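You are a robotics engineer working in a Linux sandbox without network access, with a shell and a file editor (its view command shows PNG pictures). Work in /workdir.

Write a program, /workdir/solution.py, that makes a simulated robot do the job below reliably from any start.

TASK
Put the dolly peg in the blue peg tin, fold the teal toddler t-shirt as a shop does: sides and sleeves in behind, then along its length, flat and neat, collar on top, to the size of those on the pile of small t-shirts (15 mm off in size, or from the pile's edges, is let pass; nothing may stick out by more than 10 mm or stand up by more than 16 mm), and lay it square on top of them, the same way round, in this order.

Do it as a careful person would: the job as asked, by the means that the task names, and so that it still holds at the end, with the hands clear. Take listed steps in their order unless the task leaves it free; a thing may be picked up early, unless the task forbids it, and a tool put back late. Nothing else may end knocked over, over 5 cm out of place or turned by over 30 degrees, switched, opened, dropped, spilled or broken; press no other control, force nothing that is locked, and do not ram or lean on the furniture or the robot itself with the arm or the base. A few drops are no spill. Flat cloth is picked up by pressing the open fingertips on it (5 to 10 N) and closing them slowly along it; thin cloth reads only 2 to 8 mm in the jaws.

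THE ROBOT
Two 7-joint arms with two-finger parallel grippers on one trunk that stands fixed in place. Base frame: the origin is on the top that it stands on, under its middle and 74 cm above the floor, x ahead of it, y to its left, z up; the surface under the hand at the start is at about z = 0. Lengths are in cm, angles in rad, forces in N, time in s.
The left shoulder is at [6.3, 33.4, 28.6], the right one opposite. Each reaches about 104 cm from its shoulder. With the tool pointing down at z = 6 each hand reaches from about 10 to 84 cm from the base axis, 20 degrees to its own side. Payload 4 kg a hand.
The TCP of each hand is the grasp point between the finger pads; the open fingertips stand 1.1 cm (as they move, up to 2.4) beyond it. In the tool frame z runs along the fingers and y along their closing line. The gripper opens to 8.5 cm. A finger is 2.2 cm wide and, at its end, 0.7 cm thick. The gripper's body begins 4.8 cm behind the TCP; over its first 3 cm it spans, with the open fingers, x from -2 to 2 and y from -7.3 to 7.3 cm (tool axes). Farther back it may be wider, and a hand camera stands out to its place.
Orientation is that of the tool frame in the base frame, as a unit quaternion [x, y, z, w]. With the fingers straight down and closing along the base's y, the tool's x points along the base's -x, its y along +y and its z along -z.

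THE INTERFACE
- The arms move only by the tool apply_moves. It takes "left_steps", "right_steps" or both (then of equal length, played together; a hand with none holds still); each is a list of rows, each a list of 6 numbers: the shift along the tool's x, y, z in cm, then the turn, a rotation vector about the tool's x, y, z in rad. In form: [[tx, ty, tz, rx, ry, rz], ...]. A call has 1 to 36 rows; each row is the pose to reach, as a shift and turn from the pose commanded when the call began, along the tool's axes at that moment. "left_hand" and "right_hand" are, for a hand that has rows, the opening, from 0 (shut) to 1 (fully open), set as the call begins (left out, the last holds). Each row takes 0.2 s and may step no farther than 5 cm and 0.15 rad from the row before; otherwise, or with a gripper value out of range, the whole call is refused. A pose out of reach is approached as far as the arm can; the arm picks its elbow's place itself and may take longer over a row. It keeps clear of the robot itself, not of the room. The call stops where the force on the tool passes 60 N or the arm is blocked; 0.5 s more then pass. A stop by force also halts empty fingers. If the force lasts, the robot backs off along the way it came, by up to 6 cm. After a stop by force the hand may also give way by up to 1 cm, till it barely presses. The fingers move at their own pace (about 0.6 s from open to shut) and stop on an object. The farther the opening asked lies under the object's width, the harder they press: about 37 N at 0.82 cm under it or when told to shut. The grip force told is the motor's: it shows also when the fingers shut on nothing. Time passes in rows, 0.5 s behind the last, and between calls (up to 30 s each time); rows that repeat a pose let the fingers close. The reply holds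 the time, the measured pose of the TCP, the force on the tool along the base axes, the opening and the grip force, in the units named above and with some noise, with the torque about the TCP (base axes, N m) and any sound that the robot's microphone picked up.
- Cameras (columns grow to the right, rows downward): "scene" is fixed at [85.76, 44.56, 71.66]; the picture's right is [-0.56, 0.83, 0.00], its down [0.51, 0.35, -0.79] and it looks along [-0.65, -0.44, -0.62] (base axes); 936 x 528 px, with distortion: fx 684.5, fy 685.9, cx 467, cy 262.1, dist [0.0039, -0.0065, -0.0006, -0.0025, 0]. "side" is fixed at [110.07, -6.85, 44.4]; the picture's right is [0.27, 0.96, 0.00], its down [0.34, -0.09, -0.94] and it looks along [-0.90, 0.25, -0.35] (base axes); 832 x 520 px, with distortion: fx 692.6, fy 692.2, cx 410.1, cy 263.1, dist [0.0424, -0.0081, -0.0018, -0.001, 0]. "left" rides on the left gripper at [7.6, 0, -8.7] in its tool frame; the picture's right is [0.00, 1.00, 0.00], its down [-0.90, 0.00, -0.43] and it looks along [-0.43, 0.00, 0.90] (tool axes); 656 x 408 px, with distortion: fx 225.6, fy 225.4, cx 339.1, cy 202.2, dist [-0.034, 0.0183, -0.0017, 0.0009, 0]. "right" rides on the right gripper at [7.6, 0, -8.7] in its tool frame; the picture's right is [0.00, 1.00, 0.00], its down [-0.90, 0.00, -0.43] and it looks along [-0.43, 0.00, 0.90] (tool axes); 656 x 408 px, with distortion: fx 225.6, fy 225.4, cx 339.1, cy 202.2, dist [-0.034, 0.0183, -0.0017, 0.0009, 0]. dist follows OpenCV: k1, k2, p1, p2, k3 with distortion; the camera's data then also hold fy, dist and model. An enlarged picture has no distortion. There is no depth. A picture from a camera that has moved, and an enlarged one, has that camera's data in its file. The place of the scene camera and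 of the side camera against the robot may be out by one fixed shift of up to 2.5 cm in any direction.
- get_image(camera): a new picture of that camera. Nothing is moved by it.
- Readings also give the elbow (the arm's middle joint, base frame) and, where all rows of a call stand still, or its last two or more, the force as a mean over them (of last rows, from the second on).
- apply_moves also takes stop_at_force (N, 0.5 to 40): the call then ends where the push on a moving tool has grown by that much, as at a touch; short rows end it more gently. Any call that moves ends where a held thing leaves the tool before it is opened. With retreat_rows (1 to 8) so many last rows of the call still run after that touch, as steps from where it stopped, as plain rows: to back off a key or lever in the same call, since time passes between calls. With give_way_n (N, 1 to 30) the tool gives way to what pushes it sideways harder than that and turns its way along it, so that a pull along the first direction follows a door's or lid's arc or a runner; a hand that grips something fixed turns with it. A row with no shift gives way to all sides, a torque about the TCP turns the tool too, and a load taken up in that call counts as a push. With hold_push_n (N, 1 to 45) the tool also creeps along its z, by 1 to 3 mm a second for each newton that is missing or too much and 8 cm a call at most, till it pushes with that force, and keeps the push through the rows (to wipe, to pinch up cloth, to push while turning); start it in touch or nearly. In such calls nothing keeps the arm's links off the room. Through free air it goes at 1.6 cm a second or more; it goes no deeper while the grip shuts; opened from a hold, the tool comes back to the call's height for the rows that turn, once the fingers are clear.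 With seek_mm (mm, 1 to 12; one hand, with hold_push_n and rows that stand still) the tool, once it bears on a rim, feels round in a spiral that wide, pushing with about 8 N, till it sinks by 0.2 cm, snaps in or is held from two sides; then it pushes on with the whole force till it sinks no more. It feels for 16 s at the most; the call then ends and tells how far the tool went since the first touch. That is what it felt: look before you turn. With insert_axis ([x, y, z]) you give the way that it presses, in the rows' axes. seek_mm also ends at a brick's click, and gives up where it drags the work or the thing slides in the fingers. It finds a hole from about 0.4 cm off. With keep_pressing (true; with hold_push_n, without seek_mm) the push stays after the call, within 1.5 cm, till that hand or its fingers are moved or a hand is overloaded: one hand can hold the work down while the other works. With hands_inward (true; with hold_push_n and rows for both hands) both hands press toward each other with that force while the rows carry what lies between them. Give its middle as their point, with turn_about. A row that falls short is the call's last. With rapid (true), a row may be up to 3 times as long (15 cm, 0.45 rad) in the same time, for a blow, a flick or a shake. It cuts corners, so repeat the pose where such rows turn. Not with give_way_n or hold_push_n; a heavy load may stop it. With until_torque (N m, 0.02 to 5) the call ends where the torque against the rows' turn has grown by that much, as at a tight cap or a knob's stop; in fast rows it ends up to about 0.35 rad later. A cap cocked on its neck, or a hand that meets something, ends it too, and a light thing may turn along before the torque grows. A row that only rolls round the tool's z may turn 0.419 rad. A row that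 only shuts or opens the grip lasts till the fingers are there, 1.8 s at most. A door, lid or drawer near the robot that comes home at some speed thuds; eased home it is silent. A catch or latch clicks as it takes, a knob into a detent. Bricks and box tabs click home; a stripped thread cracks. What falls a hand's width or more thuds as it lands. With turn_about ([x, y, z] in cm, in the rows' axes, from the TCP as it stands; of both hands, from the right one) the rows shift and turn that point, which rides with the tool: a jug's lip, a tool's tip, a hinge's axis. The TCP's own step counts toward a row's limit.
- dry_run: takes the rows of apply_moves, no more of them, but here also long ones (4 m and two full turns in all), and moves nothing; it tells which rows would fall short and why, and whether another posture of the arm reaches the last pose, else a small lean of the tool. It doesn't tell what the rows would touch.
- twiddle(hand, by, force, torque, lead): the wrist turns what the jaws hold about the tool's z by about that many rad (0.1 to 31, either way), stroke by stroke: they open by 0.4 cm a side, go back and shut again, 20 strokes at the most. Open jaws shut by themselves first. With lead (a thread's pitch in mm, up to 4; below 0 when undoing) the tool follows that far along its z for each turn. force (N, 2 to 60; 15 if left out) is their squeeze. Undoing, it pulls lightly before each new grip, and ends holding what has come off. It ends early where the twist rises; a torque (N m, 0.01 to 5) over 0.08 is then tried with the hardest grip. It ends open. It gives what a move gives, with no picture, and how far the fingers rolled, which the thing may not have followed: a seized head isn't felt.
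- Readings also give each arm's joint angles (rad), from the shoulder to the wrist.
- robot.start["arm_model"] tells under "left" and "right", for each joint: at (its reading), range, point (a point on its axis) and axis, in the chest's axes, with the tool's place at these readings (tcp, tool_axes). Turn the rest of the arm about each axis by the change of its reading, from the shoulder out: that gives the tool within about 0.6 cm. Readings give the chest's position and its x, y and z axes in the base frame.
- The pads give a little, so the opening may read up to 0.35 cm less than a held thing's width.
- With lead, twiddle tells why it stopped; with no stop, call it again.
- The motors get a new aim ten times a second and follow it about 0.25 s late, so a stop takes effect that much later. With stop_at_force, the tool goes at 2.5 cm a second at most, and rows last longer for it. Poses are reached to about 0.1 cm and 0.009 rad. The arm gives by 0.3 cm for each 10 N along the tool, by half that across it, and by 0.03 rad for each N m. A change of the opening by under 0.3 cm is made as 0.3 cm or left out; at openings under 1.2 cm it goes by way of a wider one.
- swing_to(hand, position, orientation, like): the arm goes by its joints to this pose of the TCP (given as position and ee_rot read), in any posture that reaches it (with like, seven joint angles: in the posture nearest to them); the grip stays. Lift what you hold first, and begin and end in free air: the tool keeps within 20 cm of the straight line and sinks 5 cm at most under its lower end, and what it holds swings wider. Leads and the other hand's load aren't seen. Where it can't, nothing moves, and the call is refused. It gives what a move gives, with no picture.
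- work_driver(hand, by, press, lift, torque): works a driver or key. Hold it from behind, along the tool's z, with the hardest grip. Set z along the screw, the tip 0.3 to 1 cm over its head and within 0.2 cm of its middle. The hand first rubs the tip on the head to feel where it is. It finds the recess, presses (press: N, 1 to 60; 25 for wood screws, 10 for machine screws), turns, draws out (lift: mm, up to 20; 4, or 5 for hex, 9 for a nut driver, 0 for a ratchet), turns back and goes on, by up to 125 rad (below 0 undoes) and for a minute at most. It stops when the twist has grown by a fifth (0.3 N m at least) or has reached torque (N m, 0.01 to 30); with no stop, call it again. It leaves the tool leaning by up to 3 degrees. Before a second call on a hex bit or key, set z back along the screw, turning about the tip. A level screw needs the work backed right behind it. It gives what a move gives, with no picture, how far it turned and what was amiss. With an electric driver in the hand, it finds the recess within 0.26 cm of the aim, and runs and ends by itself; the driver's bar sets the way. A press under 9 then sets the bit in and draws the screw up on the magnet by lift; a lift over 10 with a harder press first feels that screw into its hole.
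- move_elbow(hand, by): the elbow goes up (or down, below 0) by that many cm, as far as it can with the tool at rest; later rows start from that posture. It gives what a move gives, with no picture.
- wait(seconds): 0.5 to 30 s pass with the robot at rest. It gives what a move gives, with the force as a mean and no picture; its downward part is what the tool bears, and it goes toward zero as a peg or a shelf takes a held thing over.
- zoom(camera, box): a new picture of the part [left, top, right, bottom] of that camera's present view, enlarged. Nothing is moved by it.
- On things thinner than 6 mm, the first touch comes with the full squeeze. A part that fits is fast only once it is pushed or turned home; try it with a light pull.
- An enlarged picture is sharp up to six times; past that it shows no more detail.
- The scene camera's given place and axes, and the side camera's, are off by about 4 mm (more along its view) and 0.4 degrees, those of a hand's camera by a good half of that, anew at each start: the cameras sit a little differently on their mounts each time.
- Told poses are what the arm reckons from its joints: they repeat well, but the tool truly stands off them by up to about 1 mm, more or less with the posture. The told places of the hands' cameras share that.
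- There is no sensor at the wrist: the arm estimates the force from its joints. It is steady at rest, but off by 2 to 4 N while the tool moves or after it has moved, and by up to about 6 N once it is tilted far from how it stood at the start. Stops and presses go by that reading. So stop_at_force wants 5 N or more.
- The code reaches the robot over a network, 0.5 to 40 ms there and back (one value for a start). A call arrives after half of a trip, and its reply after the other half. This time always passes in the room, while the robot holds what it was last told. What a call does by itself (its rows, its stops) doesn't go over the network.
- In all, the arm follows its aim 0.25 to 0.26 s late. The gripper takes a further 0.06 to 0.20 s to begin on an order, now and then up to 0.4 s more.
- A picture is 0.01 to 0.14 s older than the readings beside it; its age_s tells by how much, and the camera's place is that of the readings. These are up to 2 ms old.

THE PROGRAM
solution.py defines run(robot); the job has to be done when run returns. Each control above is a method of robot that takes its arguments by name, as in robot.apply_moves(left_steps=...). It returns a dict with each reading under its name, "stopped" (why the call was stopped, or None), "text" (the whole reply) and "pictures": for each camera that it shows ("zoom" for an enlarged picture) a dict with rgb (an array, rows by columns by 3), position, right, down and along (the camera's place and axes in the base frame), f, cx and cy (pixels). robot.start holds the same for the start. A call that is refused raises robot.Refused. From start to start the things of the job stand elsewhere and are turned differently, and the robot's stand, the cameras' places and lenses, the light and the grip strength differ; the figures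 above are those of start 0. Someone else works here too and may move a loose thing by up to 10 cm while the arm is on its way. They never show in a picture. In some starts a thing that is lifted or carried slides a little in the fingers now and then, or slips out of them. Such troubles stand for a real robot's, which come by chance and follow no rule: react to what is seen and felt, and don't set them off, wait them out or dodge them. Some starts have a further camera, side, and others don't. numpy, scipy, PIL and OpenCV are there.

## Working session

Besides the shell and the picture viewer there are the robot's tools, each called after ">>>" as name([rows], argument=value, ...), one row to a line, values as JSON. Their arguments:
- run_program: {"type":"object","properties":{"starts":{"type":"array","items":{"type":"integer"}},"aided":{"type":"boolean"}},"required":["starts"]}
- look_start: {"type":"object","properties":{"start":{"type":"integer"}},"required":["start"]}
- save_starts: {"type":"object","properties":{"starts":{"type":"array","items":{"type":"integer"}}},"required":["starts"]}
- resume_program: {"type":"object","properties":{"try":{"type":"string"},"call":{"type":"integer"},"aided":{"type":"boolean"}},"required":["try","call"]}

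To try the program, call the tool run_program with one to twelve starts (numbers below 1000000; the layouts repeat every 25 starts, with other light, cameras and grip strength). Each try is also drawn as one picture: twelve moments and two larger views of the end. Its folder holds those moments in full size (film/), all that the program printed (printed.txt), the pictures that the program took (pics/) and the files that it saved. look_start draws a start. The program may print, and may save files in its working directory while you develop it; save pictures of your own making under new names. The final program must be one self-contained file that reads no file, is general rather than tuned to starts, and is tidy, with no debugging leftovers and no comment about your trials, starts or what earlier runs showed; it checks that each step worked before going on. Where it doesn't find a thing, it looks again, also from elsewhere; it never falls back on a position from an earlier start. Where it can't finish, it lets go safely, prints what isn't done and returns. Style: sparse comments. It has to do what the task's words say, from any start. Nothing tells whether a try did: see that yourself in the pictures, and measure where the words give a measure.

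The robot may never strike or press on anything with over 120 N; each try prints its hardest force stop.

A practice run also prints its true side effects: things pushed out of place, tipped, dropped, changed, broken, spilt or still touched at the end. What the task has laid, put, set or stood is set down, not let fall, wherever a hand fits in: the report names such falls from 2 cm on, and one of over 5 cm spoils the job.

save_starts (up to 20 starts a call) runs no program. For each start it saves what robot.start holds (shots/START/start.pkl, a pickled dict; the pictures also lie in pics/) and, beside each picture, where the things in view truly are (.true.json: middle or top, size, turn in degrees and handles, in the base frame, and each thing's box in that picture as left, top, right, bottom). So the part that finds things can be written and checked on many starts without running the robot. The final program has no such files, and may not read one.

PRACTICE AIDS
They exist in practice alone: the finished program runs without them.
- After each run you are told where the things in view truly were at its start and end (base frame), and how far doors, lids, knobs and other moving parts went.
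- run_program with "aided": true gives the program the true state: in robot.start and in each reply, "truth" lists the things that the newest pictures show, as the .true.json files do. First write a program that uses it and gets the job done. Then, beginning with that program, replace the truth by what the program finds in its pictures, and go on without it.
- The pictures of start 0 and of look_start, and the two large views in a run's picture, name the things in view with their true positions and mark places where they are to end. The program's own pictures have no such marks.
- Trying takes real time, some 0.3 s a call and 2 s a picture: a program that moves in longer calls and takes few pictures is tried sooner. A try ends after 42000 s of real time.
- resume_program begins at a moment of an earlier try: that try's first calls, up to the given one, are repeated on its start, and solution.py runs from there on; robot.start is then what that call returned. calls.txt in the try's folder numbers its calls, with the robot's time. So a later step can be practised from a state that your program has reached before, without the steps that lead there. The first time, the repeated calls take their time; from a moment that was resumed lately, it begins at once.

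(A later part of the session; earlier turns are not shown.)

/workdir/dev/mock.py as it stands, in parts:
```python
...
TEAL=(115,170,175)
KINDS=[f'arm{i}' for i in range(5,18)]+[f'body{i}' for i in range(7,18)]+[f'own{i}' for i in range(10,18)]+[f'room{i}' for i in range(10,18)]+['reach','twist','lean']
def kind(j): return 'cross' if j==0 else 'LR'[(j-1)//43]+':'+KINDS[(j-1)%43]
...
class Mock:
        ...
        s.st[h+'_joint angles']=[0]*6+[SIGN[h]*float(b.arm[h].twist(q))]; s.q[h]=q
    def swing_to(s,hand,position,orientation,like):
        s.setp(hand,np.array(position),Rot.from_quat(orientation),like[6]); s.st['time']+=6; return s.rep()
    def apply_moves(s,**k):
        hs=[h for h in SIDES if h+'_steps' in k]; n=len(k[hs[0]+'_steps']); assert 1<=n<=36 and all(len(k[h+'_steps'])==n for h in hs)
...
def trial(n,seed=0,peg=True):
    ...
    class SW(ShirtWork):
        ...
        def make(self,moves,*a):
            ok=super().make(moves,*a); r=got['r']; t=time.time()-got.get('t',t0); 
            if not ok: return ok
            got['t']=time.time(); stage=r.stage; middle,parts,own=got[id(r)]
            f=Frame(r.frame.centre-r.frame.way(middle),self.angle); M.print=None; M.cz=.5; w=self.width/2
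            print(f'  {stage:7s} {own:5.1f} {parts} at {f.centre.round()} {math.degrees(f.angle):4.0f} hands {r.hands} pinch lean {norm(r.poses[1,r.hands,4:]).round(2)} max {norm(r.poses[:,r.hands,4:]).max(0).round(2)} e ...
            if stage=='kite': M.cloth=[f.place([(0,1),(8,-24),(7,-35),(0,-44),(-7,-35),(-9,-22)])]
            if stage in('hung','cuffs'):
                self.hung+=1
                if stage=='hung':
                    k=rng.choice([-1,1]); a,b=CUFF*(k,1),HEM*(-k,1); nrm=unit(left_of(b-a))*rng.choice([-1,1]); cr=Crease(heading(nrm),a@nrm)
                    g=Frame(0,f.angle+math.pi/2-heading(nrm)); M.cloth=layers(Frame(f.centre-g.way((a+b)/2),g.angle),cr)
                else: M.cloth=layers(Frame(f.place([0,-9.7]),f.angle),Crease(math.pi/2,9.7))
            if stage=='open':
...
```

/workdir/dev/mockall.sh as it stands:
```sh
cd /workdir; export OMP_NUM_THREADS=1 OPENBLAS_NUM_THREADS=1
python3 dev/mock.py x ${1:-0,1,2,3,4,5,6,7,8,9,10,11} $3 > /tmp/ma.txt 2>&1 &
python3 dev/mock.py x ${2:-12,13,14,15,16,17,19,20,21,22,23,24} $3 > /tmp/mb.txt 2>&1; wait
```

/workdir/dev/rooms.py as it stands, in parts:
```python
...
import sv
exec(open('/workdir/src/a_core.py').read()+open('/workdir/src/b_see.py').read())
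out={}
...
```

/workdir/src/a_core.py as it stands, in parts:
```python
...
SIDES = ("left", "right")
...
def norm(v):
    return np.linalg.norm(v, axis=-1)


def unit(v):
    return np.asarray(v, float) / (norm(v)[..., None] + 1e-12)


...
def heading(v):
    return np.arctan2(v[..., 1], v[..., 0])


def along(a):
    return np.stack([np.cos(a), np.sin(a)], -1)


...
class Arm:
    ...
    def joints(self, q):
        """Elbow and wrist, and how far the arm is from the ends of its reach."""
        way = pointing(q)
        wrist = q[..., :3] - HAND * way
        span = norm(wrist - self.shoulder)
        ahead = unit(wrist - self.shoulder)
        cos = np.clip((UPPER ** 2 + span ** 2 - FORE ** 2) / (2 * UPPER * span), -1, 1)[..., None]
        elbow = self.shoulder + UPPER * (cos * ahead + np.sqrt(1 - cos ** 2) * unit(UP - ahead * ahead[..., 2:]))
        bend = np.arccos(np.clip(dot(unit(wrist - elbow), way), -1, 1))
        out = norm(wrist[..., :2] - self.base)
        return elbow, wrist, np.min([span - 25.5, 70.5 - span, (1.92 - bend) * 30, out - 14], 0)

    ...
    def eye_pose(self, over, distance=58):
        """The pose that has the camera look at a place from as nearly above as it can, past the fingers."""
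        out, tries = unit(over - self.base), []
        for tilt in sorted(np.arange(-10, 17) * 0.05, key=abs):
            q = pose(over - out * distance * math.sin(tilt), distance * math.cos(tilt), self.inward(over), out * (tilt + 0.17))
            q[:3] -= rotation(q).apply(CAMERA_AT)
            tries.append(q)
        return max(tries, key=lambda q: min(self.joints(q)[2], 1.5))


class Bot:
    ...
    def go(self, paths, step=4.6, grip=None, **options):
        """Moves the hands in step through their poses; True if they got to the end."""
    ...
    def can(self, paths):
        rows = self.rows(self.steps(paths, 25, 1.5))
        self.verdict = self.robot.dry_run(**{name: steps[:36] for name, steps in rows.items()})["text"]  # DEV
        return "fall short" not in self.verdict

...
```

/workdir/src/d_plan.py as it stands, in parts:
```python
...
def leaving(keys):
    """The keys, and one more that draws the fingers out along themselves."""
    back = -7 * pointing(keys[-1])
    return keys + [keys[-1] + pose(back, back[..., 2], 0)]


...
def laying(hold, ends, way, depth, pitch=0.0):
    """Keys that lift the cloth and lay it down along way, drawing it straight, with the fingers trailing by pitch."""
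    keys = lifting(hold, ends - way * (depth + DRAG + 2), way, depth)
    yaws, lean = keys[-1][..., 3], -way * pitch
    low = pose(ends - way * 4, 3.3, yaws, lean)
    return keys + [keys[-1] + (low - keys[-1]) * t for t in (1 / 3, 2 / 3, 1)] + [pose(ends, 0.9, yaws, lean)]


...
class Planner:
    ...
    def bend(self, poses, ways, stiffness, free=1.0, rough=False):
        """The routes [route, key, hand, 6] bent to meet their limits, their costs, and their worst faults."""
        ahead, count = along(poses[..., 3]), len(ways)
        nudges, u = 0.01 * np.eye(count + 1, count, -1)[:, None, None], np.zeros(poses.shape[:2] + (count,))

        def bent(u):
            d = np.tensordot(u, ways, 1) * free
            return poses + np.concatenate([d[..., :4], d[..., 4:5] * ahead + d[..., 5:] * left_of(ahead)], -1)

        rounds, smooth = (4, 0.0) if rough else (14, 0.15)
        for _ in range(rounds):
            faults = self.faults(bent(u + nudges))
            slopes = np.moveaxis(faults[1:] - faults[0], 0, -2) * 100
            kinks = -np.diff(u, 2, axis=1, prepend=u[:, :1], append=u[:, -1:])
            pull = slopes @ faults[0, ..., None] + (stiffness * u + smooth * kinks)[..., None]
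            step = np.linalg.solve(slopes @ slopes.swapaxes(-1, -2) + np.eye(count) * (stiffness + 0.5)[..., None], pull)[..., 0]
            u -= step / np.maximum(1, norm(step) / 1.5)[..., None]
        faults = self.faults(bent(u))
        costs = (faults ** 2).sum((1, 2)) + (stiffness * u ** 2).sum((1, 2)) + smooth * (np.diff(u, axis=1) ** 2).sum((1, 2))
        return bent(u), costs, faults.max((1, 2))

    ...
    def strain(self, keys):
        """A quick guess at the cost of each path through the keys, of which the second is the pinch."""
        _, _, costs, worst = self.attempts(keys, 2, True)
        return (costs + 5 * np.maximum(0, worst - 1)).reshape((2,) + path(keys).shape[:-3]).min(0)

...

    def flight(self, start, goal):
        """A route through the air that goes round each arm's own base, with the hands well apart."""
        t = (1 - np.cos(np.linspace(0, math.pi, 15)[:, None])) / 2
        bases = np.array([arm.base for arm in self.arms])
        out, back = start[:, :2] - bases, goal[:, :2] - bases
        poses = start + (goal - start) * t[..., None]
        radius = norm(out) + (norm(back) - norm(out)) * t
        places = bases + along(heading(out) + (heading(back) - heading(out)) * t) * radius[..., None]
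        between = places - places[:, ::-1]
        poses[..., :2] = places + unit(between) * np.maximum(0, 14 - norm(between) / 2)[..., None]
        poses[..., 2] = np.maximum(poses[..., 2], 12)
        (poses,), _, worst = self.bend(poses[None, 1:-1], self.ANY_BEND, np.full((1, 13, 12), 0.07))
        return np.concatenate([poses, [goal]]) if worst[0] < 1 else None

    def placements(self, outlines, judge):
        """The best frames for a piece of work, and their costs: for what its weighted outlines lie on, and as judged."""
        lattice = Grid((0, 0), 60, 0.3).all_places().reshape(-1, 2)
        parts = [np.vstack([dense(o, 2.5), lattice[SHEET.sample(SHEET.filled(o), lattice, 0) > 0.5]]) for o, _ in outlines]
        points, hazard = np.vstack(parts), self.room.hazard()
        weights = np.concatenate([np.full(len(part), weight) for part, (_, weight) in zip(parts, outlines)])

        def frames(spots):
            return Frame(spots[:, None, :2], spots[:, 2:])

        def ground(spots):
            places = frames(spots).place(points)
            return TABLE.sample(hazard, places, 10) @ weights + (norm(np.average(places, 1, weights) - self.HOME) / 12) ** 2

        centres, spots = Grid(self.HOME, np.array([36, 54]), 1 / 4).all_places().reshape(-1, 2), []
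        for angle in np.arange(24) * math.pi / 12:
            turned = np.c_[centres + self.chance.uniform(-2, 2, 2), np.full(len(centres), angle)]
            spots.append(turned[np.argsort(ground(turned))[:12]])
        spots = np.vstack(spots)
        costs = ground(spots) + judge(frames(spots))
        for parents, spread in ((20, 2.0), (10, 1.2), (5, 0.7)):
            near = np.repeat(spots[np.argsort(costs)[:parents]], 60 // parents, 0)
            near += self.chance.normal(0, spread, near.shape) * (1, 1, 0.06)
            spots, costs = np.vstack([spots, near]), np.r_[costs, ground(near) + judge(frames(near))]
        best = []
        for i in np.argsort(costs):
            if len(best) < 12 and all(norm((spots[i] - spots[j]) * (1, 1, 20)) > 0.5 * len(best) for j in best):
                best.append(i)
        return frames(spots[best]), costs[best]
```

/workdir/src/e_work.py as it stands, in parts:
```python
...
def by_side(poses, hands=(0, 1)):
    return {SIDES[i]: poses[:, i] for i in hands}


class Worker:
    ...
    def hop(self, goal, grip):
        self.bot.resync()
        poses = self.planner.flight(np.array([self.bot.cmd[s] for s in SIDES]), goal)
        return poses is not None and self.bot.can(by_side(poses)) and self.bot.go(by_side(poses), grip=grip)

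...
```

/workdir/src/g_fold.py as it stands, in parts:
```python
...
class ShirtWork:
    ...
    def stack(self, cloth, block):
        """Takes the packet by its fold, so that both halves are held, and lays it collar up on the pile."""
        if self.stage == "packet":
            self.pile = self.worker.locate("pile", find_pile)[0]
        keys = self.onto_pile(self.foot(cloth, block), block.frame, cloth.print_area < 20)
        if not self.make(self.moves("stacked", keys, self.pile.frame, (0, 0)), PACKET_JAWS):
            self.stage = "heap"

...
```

```bash
cd /workdir; time sh dev/mockall.sh 3,4,6,7,8,9,10,11,12,13 14,15,16,17,19,20,21,22,23,24 nopeg; cat /tmp/ma.txt /tmp/mb.txt | cut -c1-170 | grep -vE "^  (kite|hung|cuffs) +[0-2]\.[0-9] \(ground [0-7] own [0-2] later [0-3]\)" | sed 's/hands //; s/pinch lean/p/; s/  */ /g'
```

```text
layout 3
 FAULT 4.7 L:reach [[9.7, 22.4, 8.3, 2.1, 0.1, 0.3], [22.3, 0.7, 8.3, 5.2, 0.2, 0.2]]
 open 0.9 (ground 4 own 0 later 0) at [22. 15.] 30 (0, 1) p [0. 0.01] max [0.39 0.47] end [0.38 0.16] 7.1s
 side: NO ROUTE
 best 6.8 L:reach key 4 of 19 [[19.5, 26.3, 49.0, 1.3, -0.0, -0.0], [11.0, 1.6, 49.0, 1.7, -0.2, 0.1]]
 best 7.1 L:reach key 4 of 19 [[19.9, 27.5, 49.0, 1.2, -0.0, -0.0], [9.7, 3.5, 49.0, 1.6, -0.3, 0.1]]
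 FAULT 4.4 L:reach [[6.7, 16.6, 8.7, 2.4, 0.2, 0.1], [25.3, -1.8, 9.9, 5.5, 0.1, 0.1]]
 side 3.7 (ground 6 own 3 later 3) at [22. 12.] 120 (1, 0) p [0. 0.] max [0.7 0.7] end [0.7 0.7] 17.3s
 strip 0.7 at [22. 12.] 120 (1, 0) p [0. 0.] max [0.66 0.72] end [0.66 0.59] 0.5s
 packet: NO ROUTE
 best 2.1 R:arm16 key 8 of 9 [[17.3, 34.7, 7.4, 3.7, 0.2, -0.9], [5.1, 28.7, 7.4, 3.7, 1.2, 0.4]]
 best 2.2 R:arm16 key 8 of 9 [[17.3, 34.7, 7.4, 0.8, -0.4, -0.3], [5.1, 28.7, 7.4, 3.6, 1.2, 0.4]]
 open 2.2 (ground 4 own 2 later 1) at [23. 8.] 10 (1, 0) p [0.02 0.23] max [0.22 0.36] end [0.18 0.25] 4.2s
 side 1.3 (ground 3 own 1 later 7) at [25. 14.] 251 (0, 1) p [0. 0.] max [0.7 0.7] end [0.7 0.7] 15.3s
 strip 1.4 at [25. 14.] 251 (0, 1) p [0. 0.] max [0.5 0.7] end [0.43 0.7 ] 0.4s
 packet 3.2 at [25. 13.] 251 (1, 0) p [0.32 0.22] max [0.56 0.67] end [0.54 0.67] 0.2s
 stacked 1.3 at [ 30. -15.] 22 (1, 0) p [0.19 0.11] max [0.2 0.17] end [0.11 0.13] 0.3s
3 done calls 207 sim 312 cpu 63
layout 4
 open 0.2 (ground 1 own 0 later 1) at [26. 8.] 212 (0, 1) p [0. 0.] max [0.28 0.25] end [0.26 0.25] 6.5s
 side 2.6 (ground 3 own 2 later 2) at [30. 8.] 7 (0, 1) p [0. 0.05] max [0.32 0.8 ] end [0.29 0.55] 16.1s
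 FAULT 7.4 L:arm9 [[30.9, 9.4, 13.1, 3.2, -0.1, -0.2], [33.2, 12.9, 19.3, 5.5, 0.0, -0.2]]
 strip 0.3 at [30. 8.] 7 (1, 0) p [0. 0.] max [0.64 0.57] end [0.64 0.47] 0.5s
 packet 1.4 at [30. 8.] 7 (0, 1) p [0.17 0.05] max [0.57 0.57] end [0.54 0.57] 0.2s
 stacked 0.6 at [ 42. -12.] 102 (0, 1) p [0.1 0.11] max [0.12 0.17] end [0.1 0.14] 0.4s
4 done calls 167 sim 243 cpu 40
layout 6
 open 0.1 (ground 2 own 0 later 1) at [29. 4.] 233 (0, 1) p [0.03 0. ] max [0.25 0.24] end [0.24 0.22] 6.4s
 side 1.6 (ground 2 own 1 later 2) at [23. 7.] 293 (0, 1) p [0. 0.] max [0.72 0.7 ] end [0.72 0.7 ] 16.7s
 strip 1.2 at [23. 6.] 293 (0, 1) p [0.05 0. ] max [0.8 0.55] end [0.8 0.47] 0.5s
 packet 1.4 at [23. 6.] 293 (0, 1) p [0.26 0.02] max [0.6 0.78] end [0.59 0.77] 0.2s
 stacked 0.1 at [ 46. -13.] 75 (1, 0) p [0.01 0.01] max [0.06 0.07] end [0.03 0.04] 0.4s
6 done calls 163 sim 233 cpu 41
layout 7
 FAULT 7.6 L:arm9 [[29.6, 2.9, 13.9, 3.4, -0.0, 0.0], [33.3, 3.8, 20.4, 3.6, 0.0, 0.1]]
 FAULT 5.9 L:reach [[10.8, 24.1, 10.8, 2.0, 0.2, 0.3], [21.6, 1.4, 10.8, 2.0, 0.2, 0.1]]
 FAULT 5.8 L:reach [[8.3, 22.9, 8.3, 2.0, 0.3, 0.3], [19.1, 0.2, 8.3, 2.0, 0.2, 0.1]]
 open 0.9 (ground 9 own 0 later 0) at [20. 15.] 25 (0, 1) p [0.04 0. ] max [0.46 0.39] end [0.37 0.11] 6.1s
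 side: NO ROUTE
 best 1.5 R:twist key 1 of 19 [[19.0, 37.3, 0.0, 0.8, -0.3, -0.2], [-0.5, 20.4, 0.0, 1.6, -0.7, -0.1]]
 best 1.5 R:twist key 1 of 19 [[19.0, 37.3, 0.0, 0.8, -0.3, -0.2], [-0.5, 20.4, 0.0, 1.6, -0.7, -0.1]]
 FAULT 7.2 L:arm9 [[30.6, 3.6, 13.9, 3.4, 0.0, 0.0], [33.9, 3.9, 20.4, 5.8, 0.0, 0.1]]
 side 1.5 (ground 9 own 1 later 21) at [22. 13.] 244 (0, 1) p [0. 0.] max [0.7 0.7] end [0.7 0.7] 16.6s
 strip 1.8 at [22. 13.] 244 (0, 1) p [0.06 0. ] max [0.53 0.69] end [0.46 0.69] 0.5s
 packet: NO ROUTE
 best 1.9 L:body16 key 7 of 9 [[7.5, -0.9, 2.0, -0.4, -0.3, 0.8], [19.8, -6.7, 5.2, 2.7, -0.3, 0.4]]
 best 2.0 L:body16 key 7 of 9 [[7.5, -0.9, 2.0, -0.4, -0.3, 0.8], [19.8, -6.7, 5.2, 5.8, -0.2, 0.4]]
 FAULT 4.8 L:reach [[16.8, 28.6, 8.7, 2.5, -0.3, -0.2], [37.4, 13.3, 9.9, 5.7, -0.1, -0.1]]
 open 0.5 (ground 9 own 0 later 5) at [22. 15.] 308 (0, 1) p [0. 0.] max [0.37 0.18] end [0.31 0.09] 4.2s
 side: NO ROUTE
 best 2.0 L:reach key 3 of 19 [[0.8, 19.3, 46.0, 2.0, 0.0, -0.0], [10.8, -4.9, 46.0, 5.1, 0.0, 0.1]]
 best 2.0 L:reach key 3 of 19 [[0.8, 19.3, 46.0, 2.0, 0.0, -0.0], [10.8, -4.9, 46.0, 2.0, 0.0, 0.1]]
 side 14.3 (ground 67 own 4 later 10) at [34. -2.] 180 (0, 1) p [0.29 0.03] max [0.66 0.7 ] end [0.66 0.7 ] 15.7s
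 strip 0.6 at [34. -2.] 180 (1, 0) p [0.05 0.04] max [0.7 0.69] end [0.7 0.69] 0.5s
 packet: NO ROUTE
 best 1.3 L:room16 key 1 of 9 [[53.2, 5.2, 0.0, 1.7, -0.2, 0.1], [52.3, -8.4, 0.0, 4.8, 0.1, 0.1]]
 best 1.4 L:room16 key 1 of 9 [[53.2, 5.2, 0.0, 4.7, -0.1, 0.1], [52.3, -8.4, 0.0, 1.6, 0.0, 0.0]]
 FAULT 5.7 L:reach [[10.3, 20.7, 11.4, 2.0, 0.3, 0.2], [20.9, -2.0, 11.4, 2.0, 0.2, 0.1]]
 FAULT 3.6 L:reach [[4.9, 18.2, 6.0, 2.1, 0.3, 0.1], [15.5, -4.5, 6.0, 2.0, 0.2, 0.1]]
 open 1.1 (ground 5 own 0 later 3) at [20. 11.] 99 (1, 0) p [0.01 0. ] max [0.44 0.44] end [0.12 0.44] 4.0s
 side 0.7 (ground 10 own 0 later 9) at [30. 2.] 136 (1, 0) p [0. 0.] max [0.7 0.7] end [0.7 0.7] 15.7s
 strip 0.1 at [30. 2.] 136 (1, 0) p [0. 0.] max [0.66 0.7 ] end [0.66 0.7 ] 0.4s
7 TROUBLE too many calls 186 sim 298 cpu 77
layout 8
 open 0.1 (ground 1 own 0 later 0) at [26. 7.] 223 (0, 1) p [0.06 0. ] max [0.25 0.25] end [0.24 0.24] 7.3s
 side 1.4 (ground 2 own 1 later 2) at [24. 6.] 294 (0, 1) p [0.08 0.01] max [0.72 0.66] end [0.72 0.65] 20.6s
 strip 1.1 at [24. 6.] 295 (0, 1) p [0.04 0. ] max [0.8 0.55] end [0.8 0.49] 0.6s
 packet 1.3 at [24. 6.] 295 (0, 1) p [0.25 0.02] max [0.6 0.76] end [0.59 0.74] 0.3s
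 stacked 0.1 at [49. -8.] 94 (0, 1) p [0. 0.] max [0.07 0.09] end [0.04 0.04] 0.4s
8 done calls 162 sim 232 cpu 46
layout 9
 open 0.0 (ground 0 own 0 later 0) at [35. 6.] 130 (0, 1) p [0.01 0. ] max [0.25 0.25] end [0.24 0.25] 7.4s
 side 0.1 (ground 0 own 0 later 2) at [39. 8.] 119 (1, 0) p [0. 0.] max [0.7 0.7] end [0.7 0.7] 20.3s
 strip 0.0 at [39. 8.] 119 (1, 0) p [0. 0.] max [0.68 0.7 ] end [0.68 0.7 ] 0.5s
 packet 1.7 at [39. 8.] 119 (1, 0) p [0.11 0.1 ] max [0.37 0.57] end [0.34 0.54] 0.3s
 stacked 1.5 at [ 19. -16.] 11 (1, 0) p [0.11 0.1 ] max [0.42 0.37] end [0.42 0.35] 0.5s
9 done calls 160 sim 229 cpu 49
layout 10
 FAULT 6.2 L:reach [[13.7, 22.0, 10.8, 1.9, 0.3, 0.2], [21.6, -1.8, 10.8, 1.9, 0.2, 0.1]]
 open 0.8 (ground 3 own 0 later 0) at [22. 12.] 18 (1, 0) p [0. 0.] max [0.29 0.52] end [0.06 0.47] 8.0s
 side: NO ROUTE
 best 4.1 L:reach key 4 of 19 [[8.0, 16.6, 49.0, 3.0, 0.0, -0.1], [33.9, 13.0, 49.0, 6.2, 0.2, 0.2]]
 best 4.1 L:reach key 4 of 19 [[8.0, 16.7, 49.0, 3.0, 0.0, -0.1], [33.9, 12.6, 49.0, 6.1, 0.2, 0.2]]
 side 1.9 (ground 5 own 1 later 3) at [27. 11.] 295 (0, 1) p [0. 0.] max [1. 0.55] end [1. 0.55] 19.7s
 strip 2.9 at [27. 11.] 295 (0, 1) p [0.38 0.02] max [0.71 0.57] end [0.71 0.47] 0.5s
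 packet 1.0 at [27. 10.] 295 (0, 1) p [0.19 0.06] max [0.61 0.73] end [0.61 0.71] 0.3s
 stacked 0.1 at [ 22. -18.] 61 (1, 0) p [0.02 0.02] max [0.11 0.08] end [0.11 0.01] 0.4s
10 done calls 161 sim 232 cpu 50
layout 11
 open 0.3 (ground 1 own 0 later 0) at [27. -5.] 65 (0, 1) p [0. 0.] max [0.24 0.36] end [0.22 0.23] 7.8s
 side 1.0 (ground 1 own 0 later 5) at [26. -5.] 67 (1, 0) p [0. 0.01] max [0.71 0.7 ] end [0.71 0.7 ] 21.0s
 strip 0.8 at [26. -5.] 67 (1, 0) p [0. 0.] max [0.76 0.55] end [0.76 0.51] 0.7s
 packet 0.8 at [26. -4.] 67 (0, 1) p [0.06 0.16] max [0.76 0.56] end [0.75 0.53] 0.3s
 stacked 3.2 at [ 23. -44.] 68 (0, 1) p [0.11 0.1 ] max [0.68 0.53] end [0.63 0.3 ] 0.5s
11 done calls 163 sim 236 cpu 51
layout 12
 open 0.0 (ground 0 own 0 later 0) at [37. -0.] 149 (0, 1) p [0.01 0. ] max [0.24 0.25] end [0.23 0.25] 7.5s
 side 0.6 (ground 0 own 0 later 1) at [39. 1.] 246 (0, 1) p [0.02 0.1 ] max [0.65 0.7 ] end [0.65 0.7 ] 20.6s
 strip 0.0 at [39. 1.] 246 (0, 1) p [0. 0.] max [0.7 0.7] end [0.7 0.7] 0.7s
 packet 1.1 at [39. 1.] 246 (1, 0) p [0.1 0.11] max [0.57 0.68] end [0.53 0.68] 0.4s
 stacked 0.5 at [ 29. -31.] 31 (1, 0) p [0. 0.] max [0.03 0.3 ] end [0.03 0.06] 0.5s
12 done calls 163 sim 233 cpu 51
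layout 13
 open 0.1 (ground 0 own 0 later 0) at [32. -2.] 150 (0, 1) p [0. 0.] max [0.26 0.25] end [0.25 0.25] 7.3s
 side 1.3 (ground 1 own 0 later 1) at [29. -1.] -1 (1, 0) p [0. 0.01] max [0.46 0.66] end [0.46 0.66] 19.3s
 strip 0.3 at [29. -1.] -1 (0, 1) p [0. 0.] max [0.46 0.69] end [0.45 0.69] 0.5s
 packet 0.7 at [30. -1.] -1 (0, 1) p [0.08 0.08] max [0.67 0.69] end [0.67 0.69] 0.3s
 stacked 0.7 at [50. 20.] 103 (0, 1) p [0.1 0.11] max [0.12 0.39] end [0.1 0.14] 0.5s
13 done calls 163 sim 239 cpu 48
layout 14
 FAULT 4.2 L:reach [[19.0, 28.2, 8.3, 2.6, -0.2, -0.2], [39.9, 14.3, 8.3, 2.6, -0.1, -0.1]]
 open 0.3 (ground 3 own 0 later 2) at [25. 15.] 236 (0, 1) p [0. 0.] max [0.33 0.15] end [0.29 0.05] 7.2s
 side: NO ROUTE
 best 5.0 L:reach key 6 of 19 [[21.6, 37.2, 49.0, 0.6, 0.0, 0.1], [-0.2, 22.7, 49.0, 3.8, 0.1, 0.3]]
 best 5.0 L:reach key 6 of 19 [[21.6, 37.1, 49.0, 3.7, 0.0, 0.1], [-0.2, 22.7, 49.0, 3.8, 0.1, 0.3]]
 side 1.2 (ground 3 own 1 later 4) at [24. 12.] 246 (0, 1) p [0. 0.] max [0.7 0.66] end [0.7 0.66] 17.7s
 strip 1.3 at [24. 12.] 246 (0, 1) p [0. 0.] max [0.44 0.69] end [0.39 0.69] 0.5s
 packet 3.1 at [24. 12.] 246 (1, 0) p [0.32 0.2 ] max [0.47 0.68] end [0.43 0.68] 0.3s
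 stacked 0.5 at [ 29. -16.] 40 (1, 0) p [0.02 0.08] max [0.03 0.32] end [0.01 0.05] 0.4s
14 done calls 159 sim 228 cpu 44
layout 15
 open 0.1 (ground 1 own 0 later 0) at [29. 5.] 207 (0, 1) p [0. 0.] max [0.25 0.25] end [0.24 0.25] 5.5s
 side 1.5 (ground 1 own 1 later 1) at [30. 3.] 3 (0, 1) p [0. 0.01] max [0.43 0.69] end [0.4 0.65] 17.7s
 FAULT 3.8 L:arm12 [[28.5, 11.0, 13.1, 3.1, -0.1, -0.2], [38.8, 3.5, 19.5, 5.4, 0.1, -0.3]]
 strip 0.4 at [31. 3.] 4 (1, 0) p [0. 0.] max [0.54 0.57] end [0.54 0.47] 0.5s
 packet 0.5 at [31. 3.] 3 (0, 1) p [0.08 0.03] max [0.69 0.63] end [0.69 0.63] 0.2s
 stacked 0.7 at [ 46. -17.] 89 (0, 1) p [0.1 0.11] max [0.2 0.25] end [0.16 0.21] 0.4s
15 done calls 164 sim 239 cpu 40
layout 16
 FAULT 5.0 L:reach [[11.8, 22.7, 8.3, 2.0, 0.2, 0.3], [21.0, -0.6, 8.3, 5.1, 0.2, 0.1]]
 open 0.9 (ground 3 own 0 later 0) at [23. 14.] 21 (1, 0) p [0. 0.] max [0.38 0.45] end [0.12 0.44] 5.8s
 side: NO ROUTE
 best 3.9 L:reach key 4 of 19 [[14.1, 18.5, 49.0, 3.2, 0.1, -0.0], [40.1, 20.8, 49.0, 6.4, 0.2, 0.4]]
 best 4.1 L:reach key 4 of 19 [[14.2, 18.7, 49.0, 3.2, 0.1, -0.0], [40.3, 21.0, 49.0, 3.2, 0.2, 0.4]]
 side 2.0 (ground 5 own 2 later 5) at [30. 15.] 298 (0, 1) p [0. 0.] max [0.85 0.69] end [0.81 0.68] 16.2s
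 strip 4.1 at [30. 15.] 298 (0, 1) p [0.49 0.03] max [0.71 0.62] end [0.71 0.62] 0.5s
 packet 1.2 at [30. 15.] 297 (0, 1) p [0.15 0.11] max [0.64 0.73] end [0.64 0.71] 0.3s
 stacked 0.1 at [ 26. -13.] 60 (1, 0) p [0.02 0.03] max [0.07 0.09] end [0.01 0.01] 0.4s
16 done calls 158 sim 227 cpu 40
layout 17
 hung 0.9 (ground 11 own 1 later 2) at [23. -5.] 225 (0, 1) p [0.19 0. ] max [0.19 0.27] end [0.09 0.01] 6.4s
 open 1.5 (ground 12 own 1 later 1) at [27. 8.] 232 (0, 1) p [0.2 0.01] max [0.28 0.23] end [0.26 0.2 ] 5.8s
 side: NO ROUTE
 best 2.9 L:reach key 4 of 19 [[11.0, 16.5, 49.0, 0.3, 0.1, -0.1], [36.0, 24.1, 49.0, 3.4, 0.2, 0.5]]
 best 3.1 L:reach key 4 of 19 [[13.8, 17.3, 49.0, 0.3, 0.1, -0.1], [39.8, 19.8, 49.0, 3.2, 0.2, 0.4]]
 side 1.3 (ground 5 own 0 later 13) at [20. 17.] 225 (0, 1) p [0. 0.] max [0.7 0.7] end [0.7 0.7] 15.1s
 strip 0.7 at [20. 17.] 225 (0, 1) p [0. 0.] max [0.67 0.6 ] end [0.64 0.59] 0.5s
 packet 4.4 at [20. 17.] 225 (1, 0) p [0.2 0.11] max [0.45 0.83] end [0.32 0.65] 0.3s
 stacked 3.0 at [ 19. -14.] 31 (1, 0) p [0.19 0.34] max [0.24 0.35] end [0.24 0.04] 0.4s
17 done calls 163 sim 227 cpu 39
layout 19
 open 0.6 (ground 2 own 0 later 0) at [28. 10.] 235 (0, 1) p [0.07 0.01] max [0.27 0.2 ] end [0.26 0.13] 6.6s
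 side 0.9 (ground 2 own 1 later 2) at [28. 10.] 235 (0, 1) p [0.18 0. ] max [0.7 0.7] end [0.7 0.7] 17.1s
 strip 0.3 at [28. 10.] 235 (0, 1) p [0. 0.] max [0.49 0.7 ] end [0.49 0.7 ] 0.5s
 packet 1.5 at [28. 9.] 235 (1, 0) p [0.14 0.07] max [0.33 0.67] end [0.26 0.67] 0.3s
 stacked 1.1 at [ 22. -19.] 10 (1, 0) p [0.16 0.05] max [0.33 0.17] end [0.33 0.12] 0.4s
19 done calls 164 sim 240 cpu 42
layout 20
 open 0.6 (ground 3 own 0 later 1) at [22. 6.] 293 (0, 1) p [0.08 0. ] max [0.25 0.24] end [0.25 0.22] 6.2s
 side 1.6 (ground 8 own 1 later 5) at [22. -6.] 266 (0, 1) p [0.09 0. ] max [0.7 0.57] end [0.7 0.47] 17.1s
 strip 0.8 at [22. -7.] 266 (0, 1) p [0. 0.] max [0.64 0.86] end [0.63 0.64] 0.5s
 packet 1.3 at [22. -7.] 266 (1, 0) p [0.02 0.07] max [0.61 0.46] end [0.61 0.38] 0.3s
 stacked 0.1 at [ 42. -13.] 92 (0, 1) p [0. 0.01] max [0.06 0.07] end [0.02 0.03] 0.4s
20 done calls 160 sim 230 cpu 41
layout 21
 open 0.1 (ground 0 own 0 later 0) at [38. 2.] 142 (1, 0) p [0. 0.] max [0.25 0.23] end [0.24 0.21] 7.9s
 side 0.4 (ground 0 own 0 later 1) at [39. 3.] 254 (0, 1) p [0.02 0. ] max [0.62 0.7 ] end [0.62 0.7 ] 20.1s
 strip 0.0 at [39. 3.] 254 (0, 1) p [0. 0.] max [0.7 0.7] end [0.7 0.7] 0.7s
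 packet 1.1 at [39. 2.] 254 (1, 0) p [0.1 0.11] max [0.69 0.51] end [0.69 0.44] 0.3s
 stacked 0.9 at [ 25. -25.] -11 (1, 0) p [0.1 0.11] max [0.38 0.17] end [0.38 0.12] 0.5s
21 done calls 160 sim 232 cpu 50
layout 22
 open 0.0 (ground 0 own 0 later 0) at [36. 1.] 192 (0, 1) p [0. 0.] max [0.25 0.25] end [0.25 0.25] 8.0s
 side 0.4 (ground 0 own 0 later 1) at [37. -1.] 262 (0, 1) p [0.05 0.01] max [0.61 0.7 ] end [0.61 0.7 ] 21.1s
 strip 0.0 at [37. -1.] 262 (0, 1) p [0.02 0. ] max [0.7 0.7] end [0.7 0.7] 0.6s
 packet 0.3 at [37. -1.] 262 (1, 0) p [0. 0.01] max [0.67 0.56] end [0.67 0.55] 0.3s
 stacked 0.7 at [ 26. -36.] -4 (1, 0) p [0.1 0.11] max [0.22 0.31] end [0.22 0.09] 0.5s
22 done calls 165 sim 246 cpu 51
layout 23
 open 0.0 (ground 1 own 0 later 0) at [30. 7.] 209 (0, 1) p [0. 0.] max [0.25 0.25] end [0.24 0.24] 7.4s
 side 0.4 (ground 2 own 0 later 1) at [33. 4.] 249 (0, 1) p [0. 0.] max [0.49 0.7 ] end [0.47 0.7 ] 20.8s
 strip 0.9 at [33. 4.] 249 (0, 1) p [0.13 0.08] max [0.7 0.57] end [0.7 0.47] 0.5s
 packet 1.2 at [33. 3.] 250 (1, 0) p [0.12 0.09] max [0.7 0.48] end [0.7 0.46] 0.3s
 stacked 0.1 at [ 49. -14.] 92 (1, 0) p [0. 0.] max [0.07 0.1 ] end [0.05 0.07] 0.5s
23 done calls 164 sim 229 cpu 49
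layout 24
 open 0.0 (ground 0 own 0 later 0) at [36. 0.] 146 (0, 1) p [0.01 0. ] max [0.24 0.25] end [0.23 0.25] 7.7s
 side 0.1 (ground 0 own 0 later 1) at [44. 2.] 150 (1, 0) p [0. 0.] max [0.7 0.7] end [0.7 0.7] 20.8s
 strip 0.1 at [44. 2.] 150 (1, 0) p [0. 0.] max [0.59 0.7 ] end [0.59 0.7 ] 0.5s
 packet 1.2 at [44. 2.] 150 (1, 0) p [0.11 0.1 ] max [0.71 0.31] end [0.71 0.19] 0.3s
 stacked 0.6 at [ 28. -29.] 29 (1, 0) p [0.11 0.1 ] max [0.14 0.17] end [0.11 0.13] 0.4s
24 done calls 158 sim 229 cpu 50
real	8m36.319s
user	15m32.091s
sys	0m10.447s
```

```bash
cd /workdir; python3 - <<'E'
p='/workdir/src/a_core.py'; s=open(p).read()
s=s.replace("how far the arm is from the ends of its reach","how far the arm is from each end of its reach")
s=s.replace("np.min([span - 25.5, 70.5 - span, (1.92 - bend) * 30, out - 14], 0)","np.stack([span - 25.5, 70.5 - span, (1.92 - bend) * 30, out - 14], -1)")
s=s.replace("min(self.joints(q)[2], 1.5)","min(*self.joints(q)[2], 1.5)")
open(p,'w').write(s)
p='/workdir/src/d_plan.py'; s=open(p).read()
s=s.replace("back = -7 * pointing","back = -4.5 * pointing")
s=s.replace("for t in (1 / 3, 2 / 3, 1)]","for t in (0.25, 0.5, 0.7, 0.85, 1)]")
s=s.replace('''        faults = self.faults(bent(u))
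        costs''','''        poses = bent(u)
        faults = self.faults(poses)
        if not rough:
            faults = np.concatenate([faults, self.faults((poses[:, 1:] + poses[:, :-1]) / 2) / 2], 1)
        costs''')
s=s.replace("return bent(u), costs, faults.max((1, 2))","return poses, costs, faults.max((1, 2))")
s=s.replace("(costs + 5 * np.maximum(0, worst - 1))","(costs + 8 * np.maximum(0, worst - 0.4))")
a=s.index("        t = (1 - np.cos(np.linspace(0, math.pi, 15)"); b=s.index("    def placements")
s=s[:a]+'''        paces = np.array([(1, 1), (0.5, 2.5), (2.5, 0.5)])[:, None]
        t = ((1 - np.cos(np.linspace(0, math.pi, 17)[1:-1, None])) / 2) ** paces
        bases = np.array([arm.base for arm in self.arms])
        out, back = start[:, :2] - bases, goal[:, :2] - bases
        poses = start + (goal - start) * t[..., None]
        radius = norm(out) + (norm(back) - norm(out)) * t
        places = bases + along(heading(out) + (heading(back) - heading(out)) * t) * radius[..., None]
        between = places - places[..., ::-1, :]
        poses[..., :2] = places + unit(between) * np.maximum(0, 12 - norm(between) / 2)[..., None]
        poses[..., 2] = np.maximum(poses[..., 2], 12)
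        poses, costs, worst = self.bend(poses, self.ANY_BEND, np.full(t.shape[:2] + (12,), 0.07))
        return [np.concatenate([poses[i], [goal]]) for i in np.argsort(costs + (0, 1, 1)) if worst[i] < 1]

'''+s[b:]
s=s.replace('''    def flight(self, start, goal):
        """A route through the air that goes round''','''    def flights(self, start, goal):
        """Safe routes through the air that go round''')
open(p,'w').write(s)
p='/workdir/src/e_work.py'; s=open(p).read()
s=s.replace('''        poses = self.planner.flight(np.array([self.bot.cmd[s] for s in SIDES]), goal)
        return poses is not None and self.bot.can(by_side(poses)) and self.bot.go(by_side(poses), grip=grip)''','''        flights = map(by_side, self.planner.flights(np.array([self.bot.cmd[s] for s in SIDES]), goal))
        paths = next(filter(self.bot.can, flights), None)
        return paths is not None and self.bot.go(paths, grip=grip)''')
open(p,'w').write(s)
p='/workdir/dev/mock.py'; s=open(p).read()
s=s.replace("+['reach','twist','lean']","+['near','far','wrist','out','twist','lean']").replace("//43","//46").replace("%43","%46")
s=s.replace("    def swing_to(s,hand,position,orientation,like):\n","    def swing_to(s,hand,position,orientation,like):\n        if s.st['time']>25: print('   SWING',hand,np.round(position))\n")
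open(p,'w').write(s)
E
time sh dev/mockall.sh 0,3,4,7 10,14,16,17 nopeg; cat /tmp/ma.txt /tmp/mb.txt | cut -c1-170 | grep -vE "^  (kite|hung|cuffs|open) +[0-2]\.[0-9] \(ground [0-7] own [0-2] later [0-3]\)" | sed 's/hands //; s/pinch lean/p/; s/  */ /g'
```

```text
layout 0
 side 1.3 (ground 5 own 1 later 6) at [23. 15.] 246 (0, 1) p [0. 0.] max [0.7 0.7] end [0.7 0.7] 21.9s
 strip 1.9 at [23. 15.] 246 (0, 1) p [0. 0.] max [0.35 0.7 ] end [0.35 0.7 ] 0.7s
 packet 6.3 at [23. 14.] 246 (1, 0) p [0.33 0.23] max [0.59 0.5 ] end [0.58 0.48] 0.4s
 stacked 1.6 at [ 28. -19.] 25 (1, 0) p [0.08 0.16] max [0.1 0.45] end [0.1 0.19] 0.6s
0 done calls 159 sim 234 cpu 58
layout 3
 side 2.2 (ground 6 own 1 later 6) at [23. 13.] 102 (1, 0) p [0. 0.] max [0.69 0.7 ] end [0.68 0.7 ] 21.0s
 strip 1.4 at [23. 13.] 102 (1, 0) p [0. 0.] max [0.69 0.7 ] end [0.69 0.7 ] 0.8s
 packet 4.4 at [23. 13.] 102 (1, 0) p [0.03 0. ] max [0.6 0.69] end [0.47 0.66] 0.5s
 stacked 1.0 at [ 30. -15.] 22 (1, 0) p [0.11 0.1 ] max [0.17 0.33] end [0.09 0.32] 0.6s
3 done calls 165 sim 254 cpu 55
layout 4
 side 3.0 (ground 3 own 1 later 2) at [30. 8.] 7 (0, 1) p [0. 0.02] max [0.36 0.8 ] end [0.36 0.5 ] 18.4s
 SWING left [46. 51. 28.]
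 SWING right [ 46. -51. 28.]
 strip 0.3 at [30. 8.] 7 (1, 0) p [0. 0.] max [0.64 0.59] end [0.64 0.48] 0.7s
 packet 1.4 at [30. 8.] 7 (0, 1) p [0.17 0.05] max [0.62 0.58] end [0.55 0.57] 0.4s
 stacked 0.6 at [ 42. -12.] 102 (0, 1) p [0.1 0.11] max [0.12 0.17] end [0.1 0.14] 0.5s
4 done calls 169 sim 256 cpu 48
layout 7
 open 1.5 (ground 9 own 0 later 0) at [21. 15.] 26 (1, 0) p [0. 0.] max [0.4 0.53] end [0.13 0.39] 8.3s
 side 0.6 (ground 27 own 0 later 5) at [32. 2.] 294 (0, 1) p [0. 0.] max [0.7 0.68] end [0.7 0.67] 18.2s
 strip 0.5 at [32. 2.] 294 (0, 1) p [0. 0.] max [0.73 0.52] end [0.73 0.47] 0.6s
 packet 1.4 at [32. 1.] 294 (0, 1) p [0.1 0.11] max [0.34 0.75] end [0.3 0.75] 0.4s
 stacked 2.8 at [ 21. -17.] 36 (1, 0) p [0.02 0.01] max [0.23 0.25] end [0.23 0.03] 0.6s
7 done calls 159 sim 234 cpu 49
layout 10
 side 1.8 (ground 6 own 1 later 3) at [29. 10.] 289 (0, 1) p [0. 0.] max [0.79 0.67] end [0.71 0.66] 21.6s
 strip 3.2 at [29. 10.] 289 (0, 1) p [0.4 0.02] max [0.7 0.59] end [0.7 0.48] 0.7s
 packet 0.9 at [29. 9.] 289 (0, 1) p [0.09 0.12] max [0.57 0.75] end [0.56 0.73] 0.4s
 stacked 0.1 at [ 21. -18.] 61 (1, 0) p [0.01 0.01] max [0.11 0.07] end [0.11 0.01] 0.6s
10 done calls 164 sim 240 cpu 58
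layout 14
 side 1.2 (ground 3 own 0 later 4) at [24. 12.] 246 (0, 1) p [0. 0.] max [0.7 0.68] end [0.7 0.66] 21.7s
 strip 1.7 at [24. 12.] 246 (0, 1) p [0. 0.] max [0.32 0.7 ] end [0.32 0.7 ] 0.8s
 packet 3.9 at [24. 12.] 246 (1, 0) p [0.32 0.2 ] max [0.44 0.69] end [0.39 0.69] 0.4s
 stacked 0.5 at [ 29. -16.] 40 (1, 0) p [0.02 0.08] max [0.03 0.32] end [0.01 0.05] 0.6s
14 done calls 159 sim 234 cpu 55
layout 16
 side 2.4 (ground 8 own 1 later 5) at [30. 15.] 292 (0, 1) p [0. 0.] max [0.74 0.69] end [0.7 0.66] 19.9s
 strip 4.5 at [30. 15.] 292 (0, 1) p [0.52 0.05] max [0.7 0.67] end [0.7 0.67] 0.6s
 packet 1.2 at [31. 14.] 292 (0, 1) p [0.1 0.15] max [0.63 0.73] end [0.63 0.71] 0.4s
 stacked 0.1 at [ 26. -13.] 60 (1, 0) p [0.02 0.02] max [0.06 0.08] end [0.01 0.01] 0.5s
16 done calls 159 sim 233 cpu 51
layout 17
 hung 1.0 (ground 11 own 2 later 0) at [24. -4.] 224 (0, 1) p [0.19 0. ] max [0.19 0.3 ] end [0.1 0. ] 7.4s
 open 1.4 (ground 9 own 1 later 1) at [25. 11.] 225 (0, 1) p [0.16 0.01] max [0.28 0.24] end [0.26 0.21] 7.2s
 side 1.4 (ground 5 own 0 later 14) at [20. 17.] 225 (0, 1) p [0. 0.] max [0.7 0.7] end [0.7 0.7] 17.4s
 strip 0.8 at [20. 17.] 225 (0, 1) p [0. 0.] max [0.61 0.68] end [0.6 0.68] 0.6s
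 packet 20.8 at [20. 17.] 225 (1, 0) p [0.16 0.6 ] max [0.4 0.67] end [0.32 0.53] 0.4s
 stacked 3.1 at [ 19. -14.] 31 (1, 0) p [0.19 0.34] max [0.24 0.35] end [0.24 0.04] 0.5s
17 done calls 167 sim 240 cpu 46
real	3m31.048s
user	6m41.070s
sys	0m5.240s
```

```bash
cd /workdir; cat src/e10.py; grep -nE "SEE|MOVE" runs/027_start402/log.txt | cut -c1-60; grep -n "" runs/027_start402/calls.txt | sed -n '1,3p;85,110p' | cut -c1-110; python3 dev/stat.py 027 p 2>&1 | head -5 | cut -c1-200
```

```text
def setup(robot,n,stage,angle,place):
    instrument()
    W=Worker(robot); f=f'/workdir/cache/{n}.pkl'
    un=lambda t:(tuple(t.frame),t.size); th=lambda t:Thing(Frame(*t[0]),t[1])
    if os.path.exists(f):
        room,W.colours,W.eyes,tin,pile=pickle.load(open(f,'rb')); W.room.__dict__.update(room); W.room.tin,W.room.pile=th(tin),th(pile)
    else:
        W.survey(); W.locate('pile',find_pile)
        pickle.dump(({k:v for k,v in W.room.__dict__.items() if k not in('tin','pile')},W.colours,W.eyes,un(W.room.tin),un(W.room.pile)),open(f,'wb'))
    S=ShirtWork.__new__(ShirtWork); S.worker,S.room,S.planner=W,W.room,W.planner
    S.catalogue,S.chance=Catalogue(),np.random.default_rng(1); S.place=np.array(place,float); S.pile=W.room.pile
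    S.width,S.length=S.pile.size+0.5; S.stage,S.angle=stage,math.radians(angle)
    return W,S
NP=[0]
def save(rgb,tag):
    NP[0]+=1; im=np.ascontiguousarray(np.asarray(rgb)[...,::-1]); im=cv2.resize(im,(480,300),interpolation=cv2.INTER_AREA)
    cv2.putText(im,tag,(3,14),0,.5,(0,0,0),3); cv2.putText(im,tag,(3,14),0,.5,(0,255,255),1); cv2.imwrite(f'k{NP[0]:03d}.jpg',im,[1,90])
def peek(b,tag,sides=SIDES):
    for s in sides: save(b.robot.zoom(camera=s,box=[239,170,439,295])['pictures']['zoom']['rgb'],f'{tag} {s[0]} w{b.width(s)}')
def far(b,tag,p,r=18,cams=('side',)):
    st=pickle.load(open(f'/workdir/runs/cams{startno()}.pkl','rb')) if os.path.exists(f'/workdir/runs/cams{startno()}.pkl') else None
    if st is None:
        st={}
        for c in ('side','scene'):
            try: st[c]=b.picture(c)
            except b.robot.Refused: pass
        pickle.dump(st,open(f'/workdir/runs/cams{startno()}.pkl','wb'))
    for c in cams:
        pic=st.get(c) or st['scene']; c=c if c in st else 'scene'; uv=project(pic,p); R=r*pic['f']/norm(np.array(p)-pic['position']); h,w=pic['rgb'].shape[:2]
        u,v=np.clip(uv[0],R,w-R),np.clip(uv[1],R*.625,h-R*.625)
        save(b.robot.zoom(camera=c,box=[int(u-R),int(v-R*.625),int(u+R),int(v+R*.625)])['pictures']['zoom']['rgb'],tag)
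def watch(W):
    b=W.bot; pinch,carry,let_go=Worker.pinch,Worker.carry,Worker.let_go
    mid=lambda sides:np.mean([b.cmd[s][:3] for s in sides],0)
    def pinch2(self,poses):
        ok=pinch(self,poses); peek(b,'pinch',poses); return ok
    def carry2(self,paths):
        ok=carry(self,paths); peek(b,'end',paths); far(b,'end',mid(paths)); return ok
    def let_go2(self,sides,*a,**k):
        p=mid(sides); let_go(self,sides,*a,**k); far(b,'left',p)
    Worker.pinch,Worker.carry,Worker.let_go=pinch2,carry2,let_go2
def pop():
    L=open('/workdir/q.txt').read().strip().split('\n'); open('/workdir/q.txt','w').write('\n'.join(L[1:])); log('Q',L[0]); return eval(L[0])
def run(robot):
    try: experiment(robot)
    except Exception:
        import traceback; log(traceback.format_exc()); print('CRASH',traceback.format_exc())
    log('end',round(time.time()-T0))
11:[  109r  69.9s] SEE 1 heap  | l [45.9, 51.0, 28.4] w8.52 
15:MOVE kite
22:[  504r 110.0s] SEE 2 kite  | l [45.9, 51.0, 28.3] w2.99 
26:MOVE hung
33:[  750r 138.1s] SEE 3 hung  | l [36.5, 9.3, 48.3] w8.52 g
38:MOVE cuffs
45:[  992r 166.1s] SEE 4 cuffs  | l [39.6, 5.8, 48.3] w8.52 
50:MOVE open
57:[ 1143r 195.1s] SEE 5 open  | l [36.2, 8.8, 48.3] w8.48 g
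62:MOVE side
69:[ 1379r 227.4s] SEE 6 side  | l [36.9, 5.1, 48.4] w8.52 g
73:MOVE strip
81:[ 1477r 248.9s] SEE 7 strip  | l [40.4, 6.8, 48.3] w8.48 
85:MOVE packet
92:[ 1594r 272.9s] SEE 8 packet  | l [33.2, 13.4, 48.3] w8.5
96:MOVE stacked
103:[ 1935r 307.2s] SEE 9 stacked  | l [19.7, -11.8, 48.4] w
111:[ 2138r 357.6s] SEE 10 stacked  | l [19.9, -11.7, 48.4] 
1:1 7.5 s swing_to
2:2 15.9 s swing_to
3:3 15.9 s get_image
85:85 177.8 s apply_moves
86:86 178.9 s apply_moves
87:87 180.1 s apply_moves
88:88 187.6 s apply_moves
89:89 188.8 s apply_moves
90:90 189.9 s apply_moves
91:91 189.9 s dry_run
92:92 195.1 s apply_moves
93:93 195.1 s get_image
94:94 195.2 s zoom
95:95 202.0 s dry_run
96:96 205.8 s apply_moves
97:97 205.8 s dry_run
98:98 206.9 s apply_moves
99:99 208.0 s apply_moves
100:100 209.2 s apply_moves
101:101 216.9 s apply_moves
102:102 219.5 s apply_moves
103:103 220.6 s apply_moves
104:104 222.2 s apply_moves
105:105 222.3 s dry_run
106:106 227.4 s apply_moves
107:107 227.4 s get_image
108:108 227.5 s zoom
109:109 232.9 s swing_to
110:110 232.9 s dry_run
402 {EDGE_INSET: 0.0, EDGE_LEAN: 0, LAY_PITCH: 0.1, PRESS_STRIP: False}
    ope0.15/0.2 sid0.2/0.15 str0.24/0.15 pac0.27/0.2 sta0.71/0.88
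409 {EDGE_INSET: 0.6, EDGE_LEAN: 0, LAY_PITCH: 0.1, PRESS_STRIP: True}
    ope0.15/0.24 sid0.28/0.2 str!0.0/0.15
412 {EDGE_INSET: 0.0, EDGE_LEAN: 0.3, LAY_PITCH: 0.1, PRESS_STRIP: True}
```

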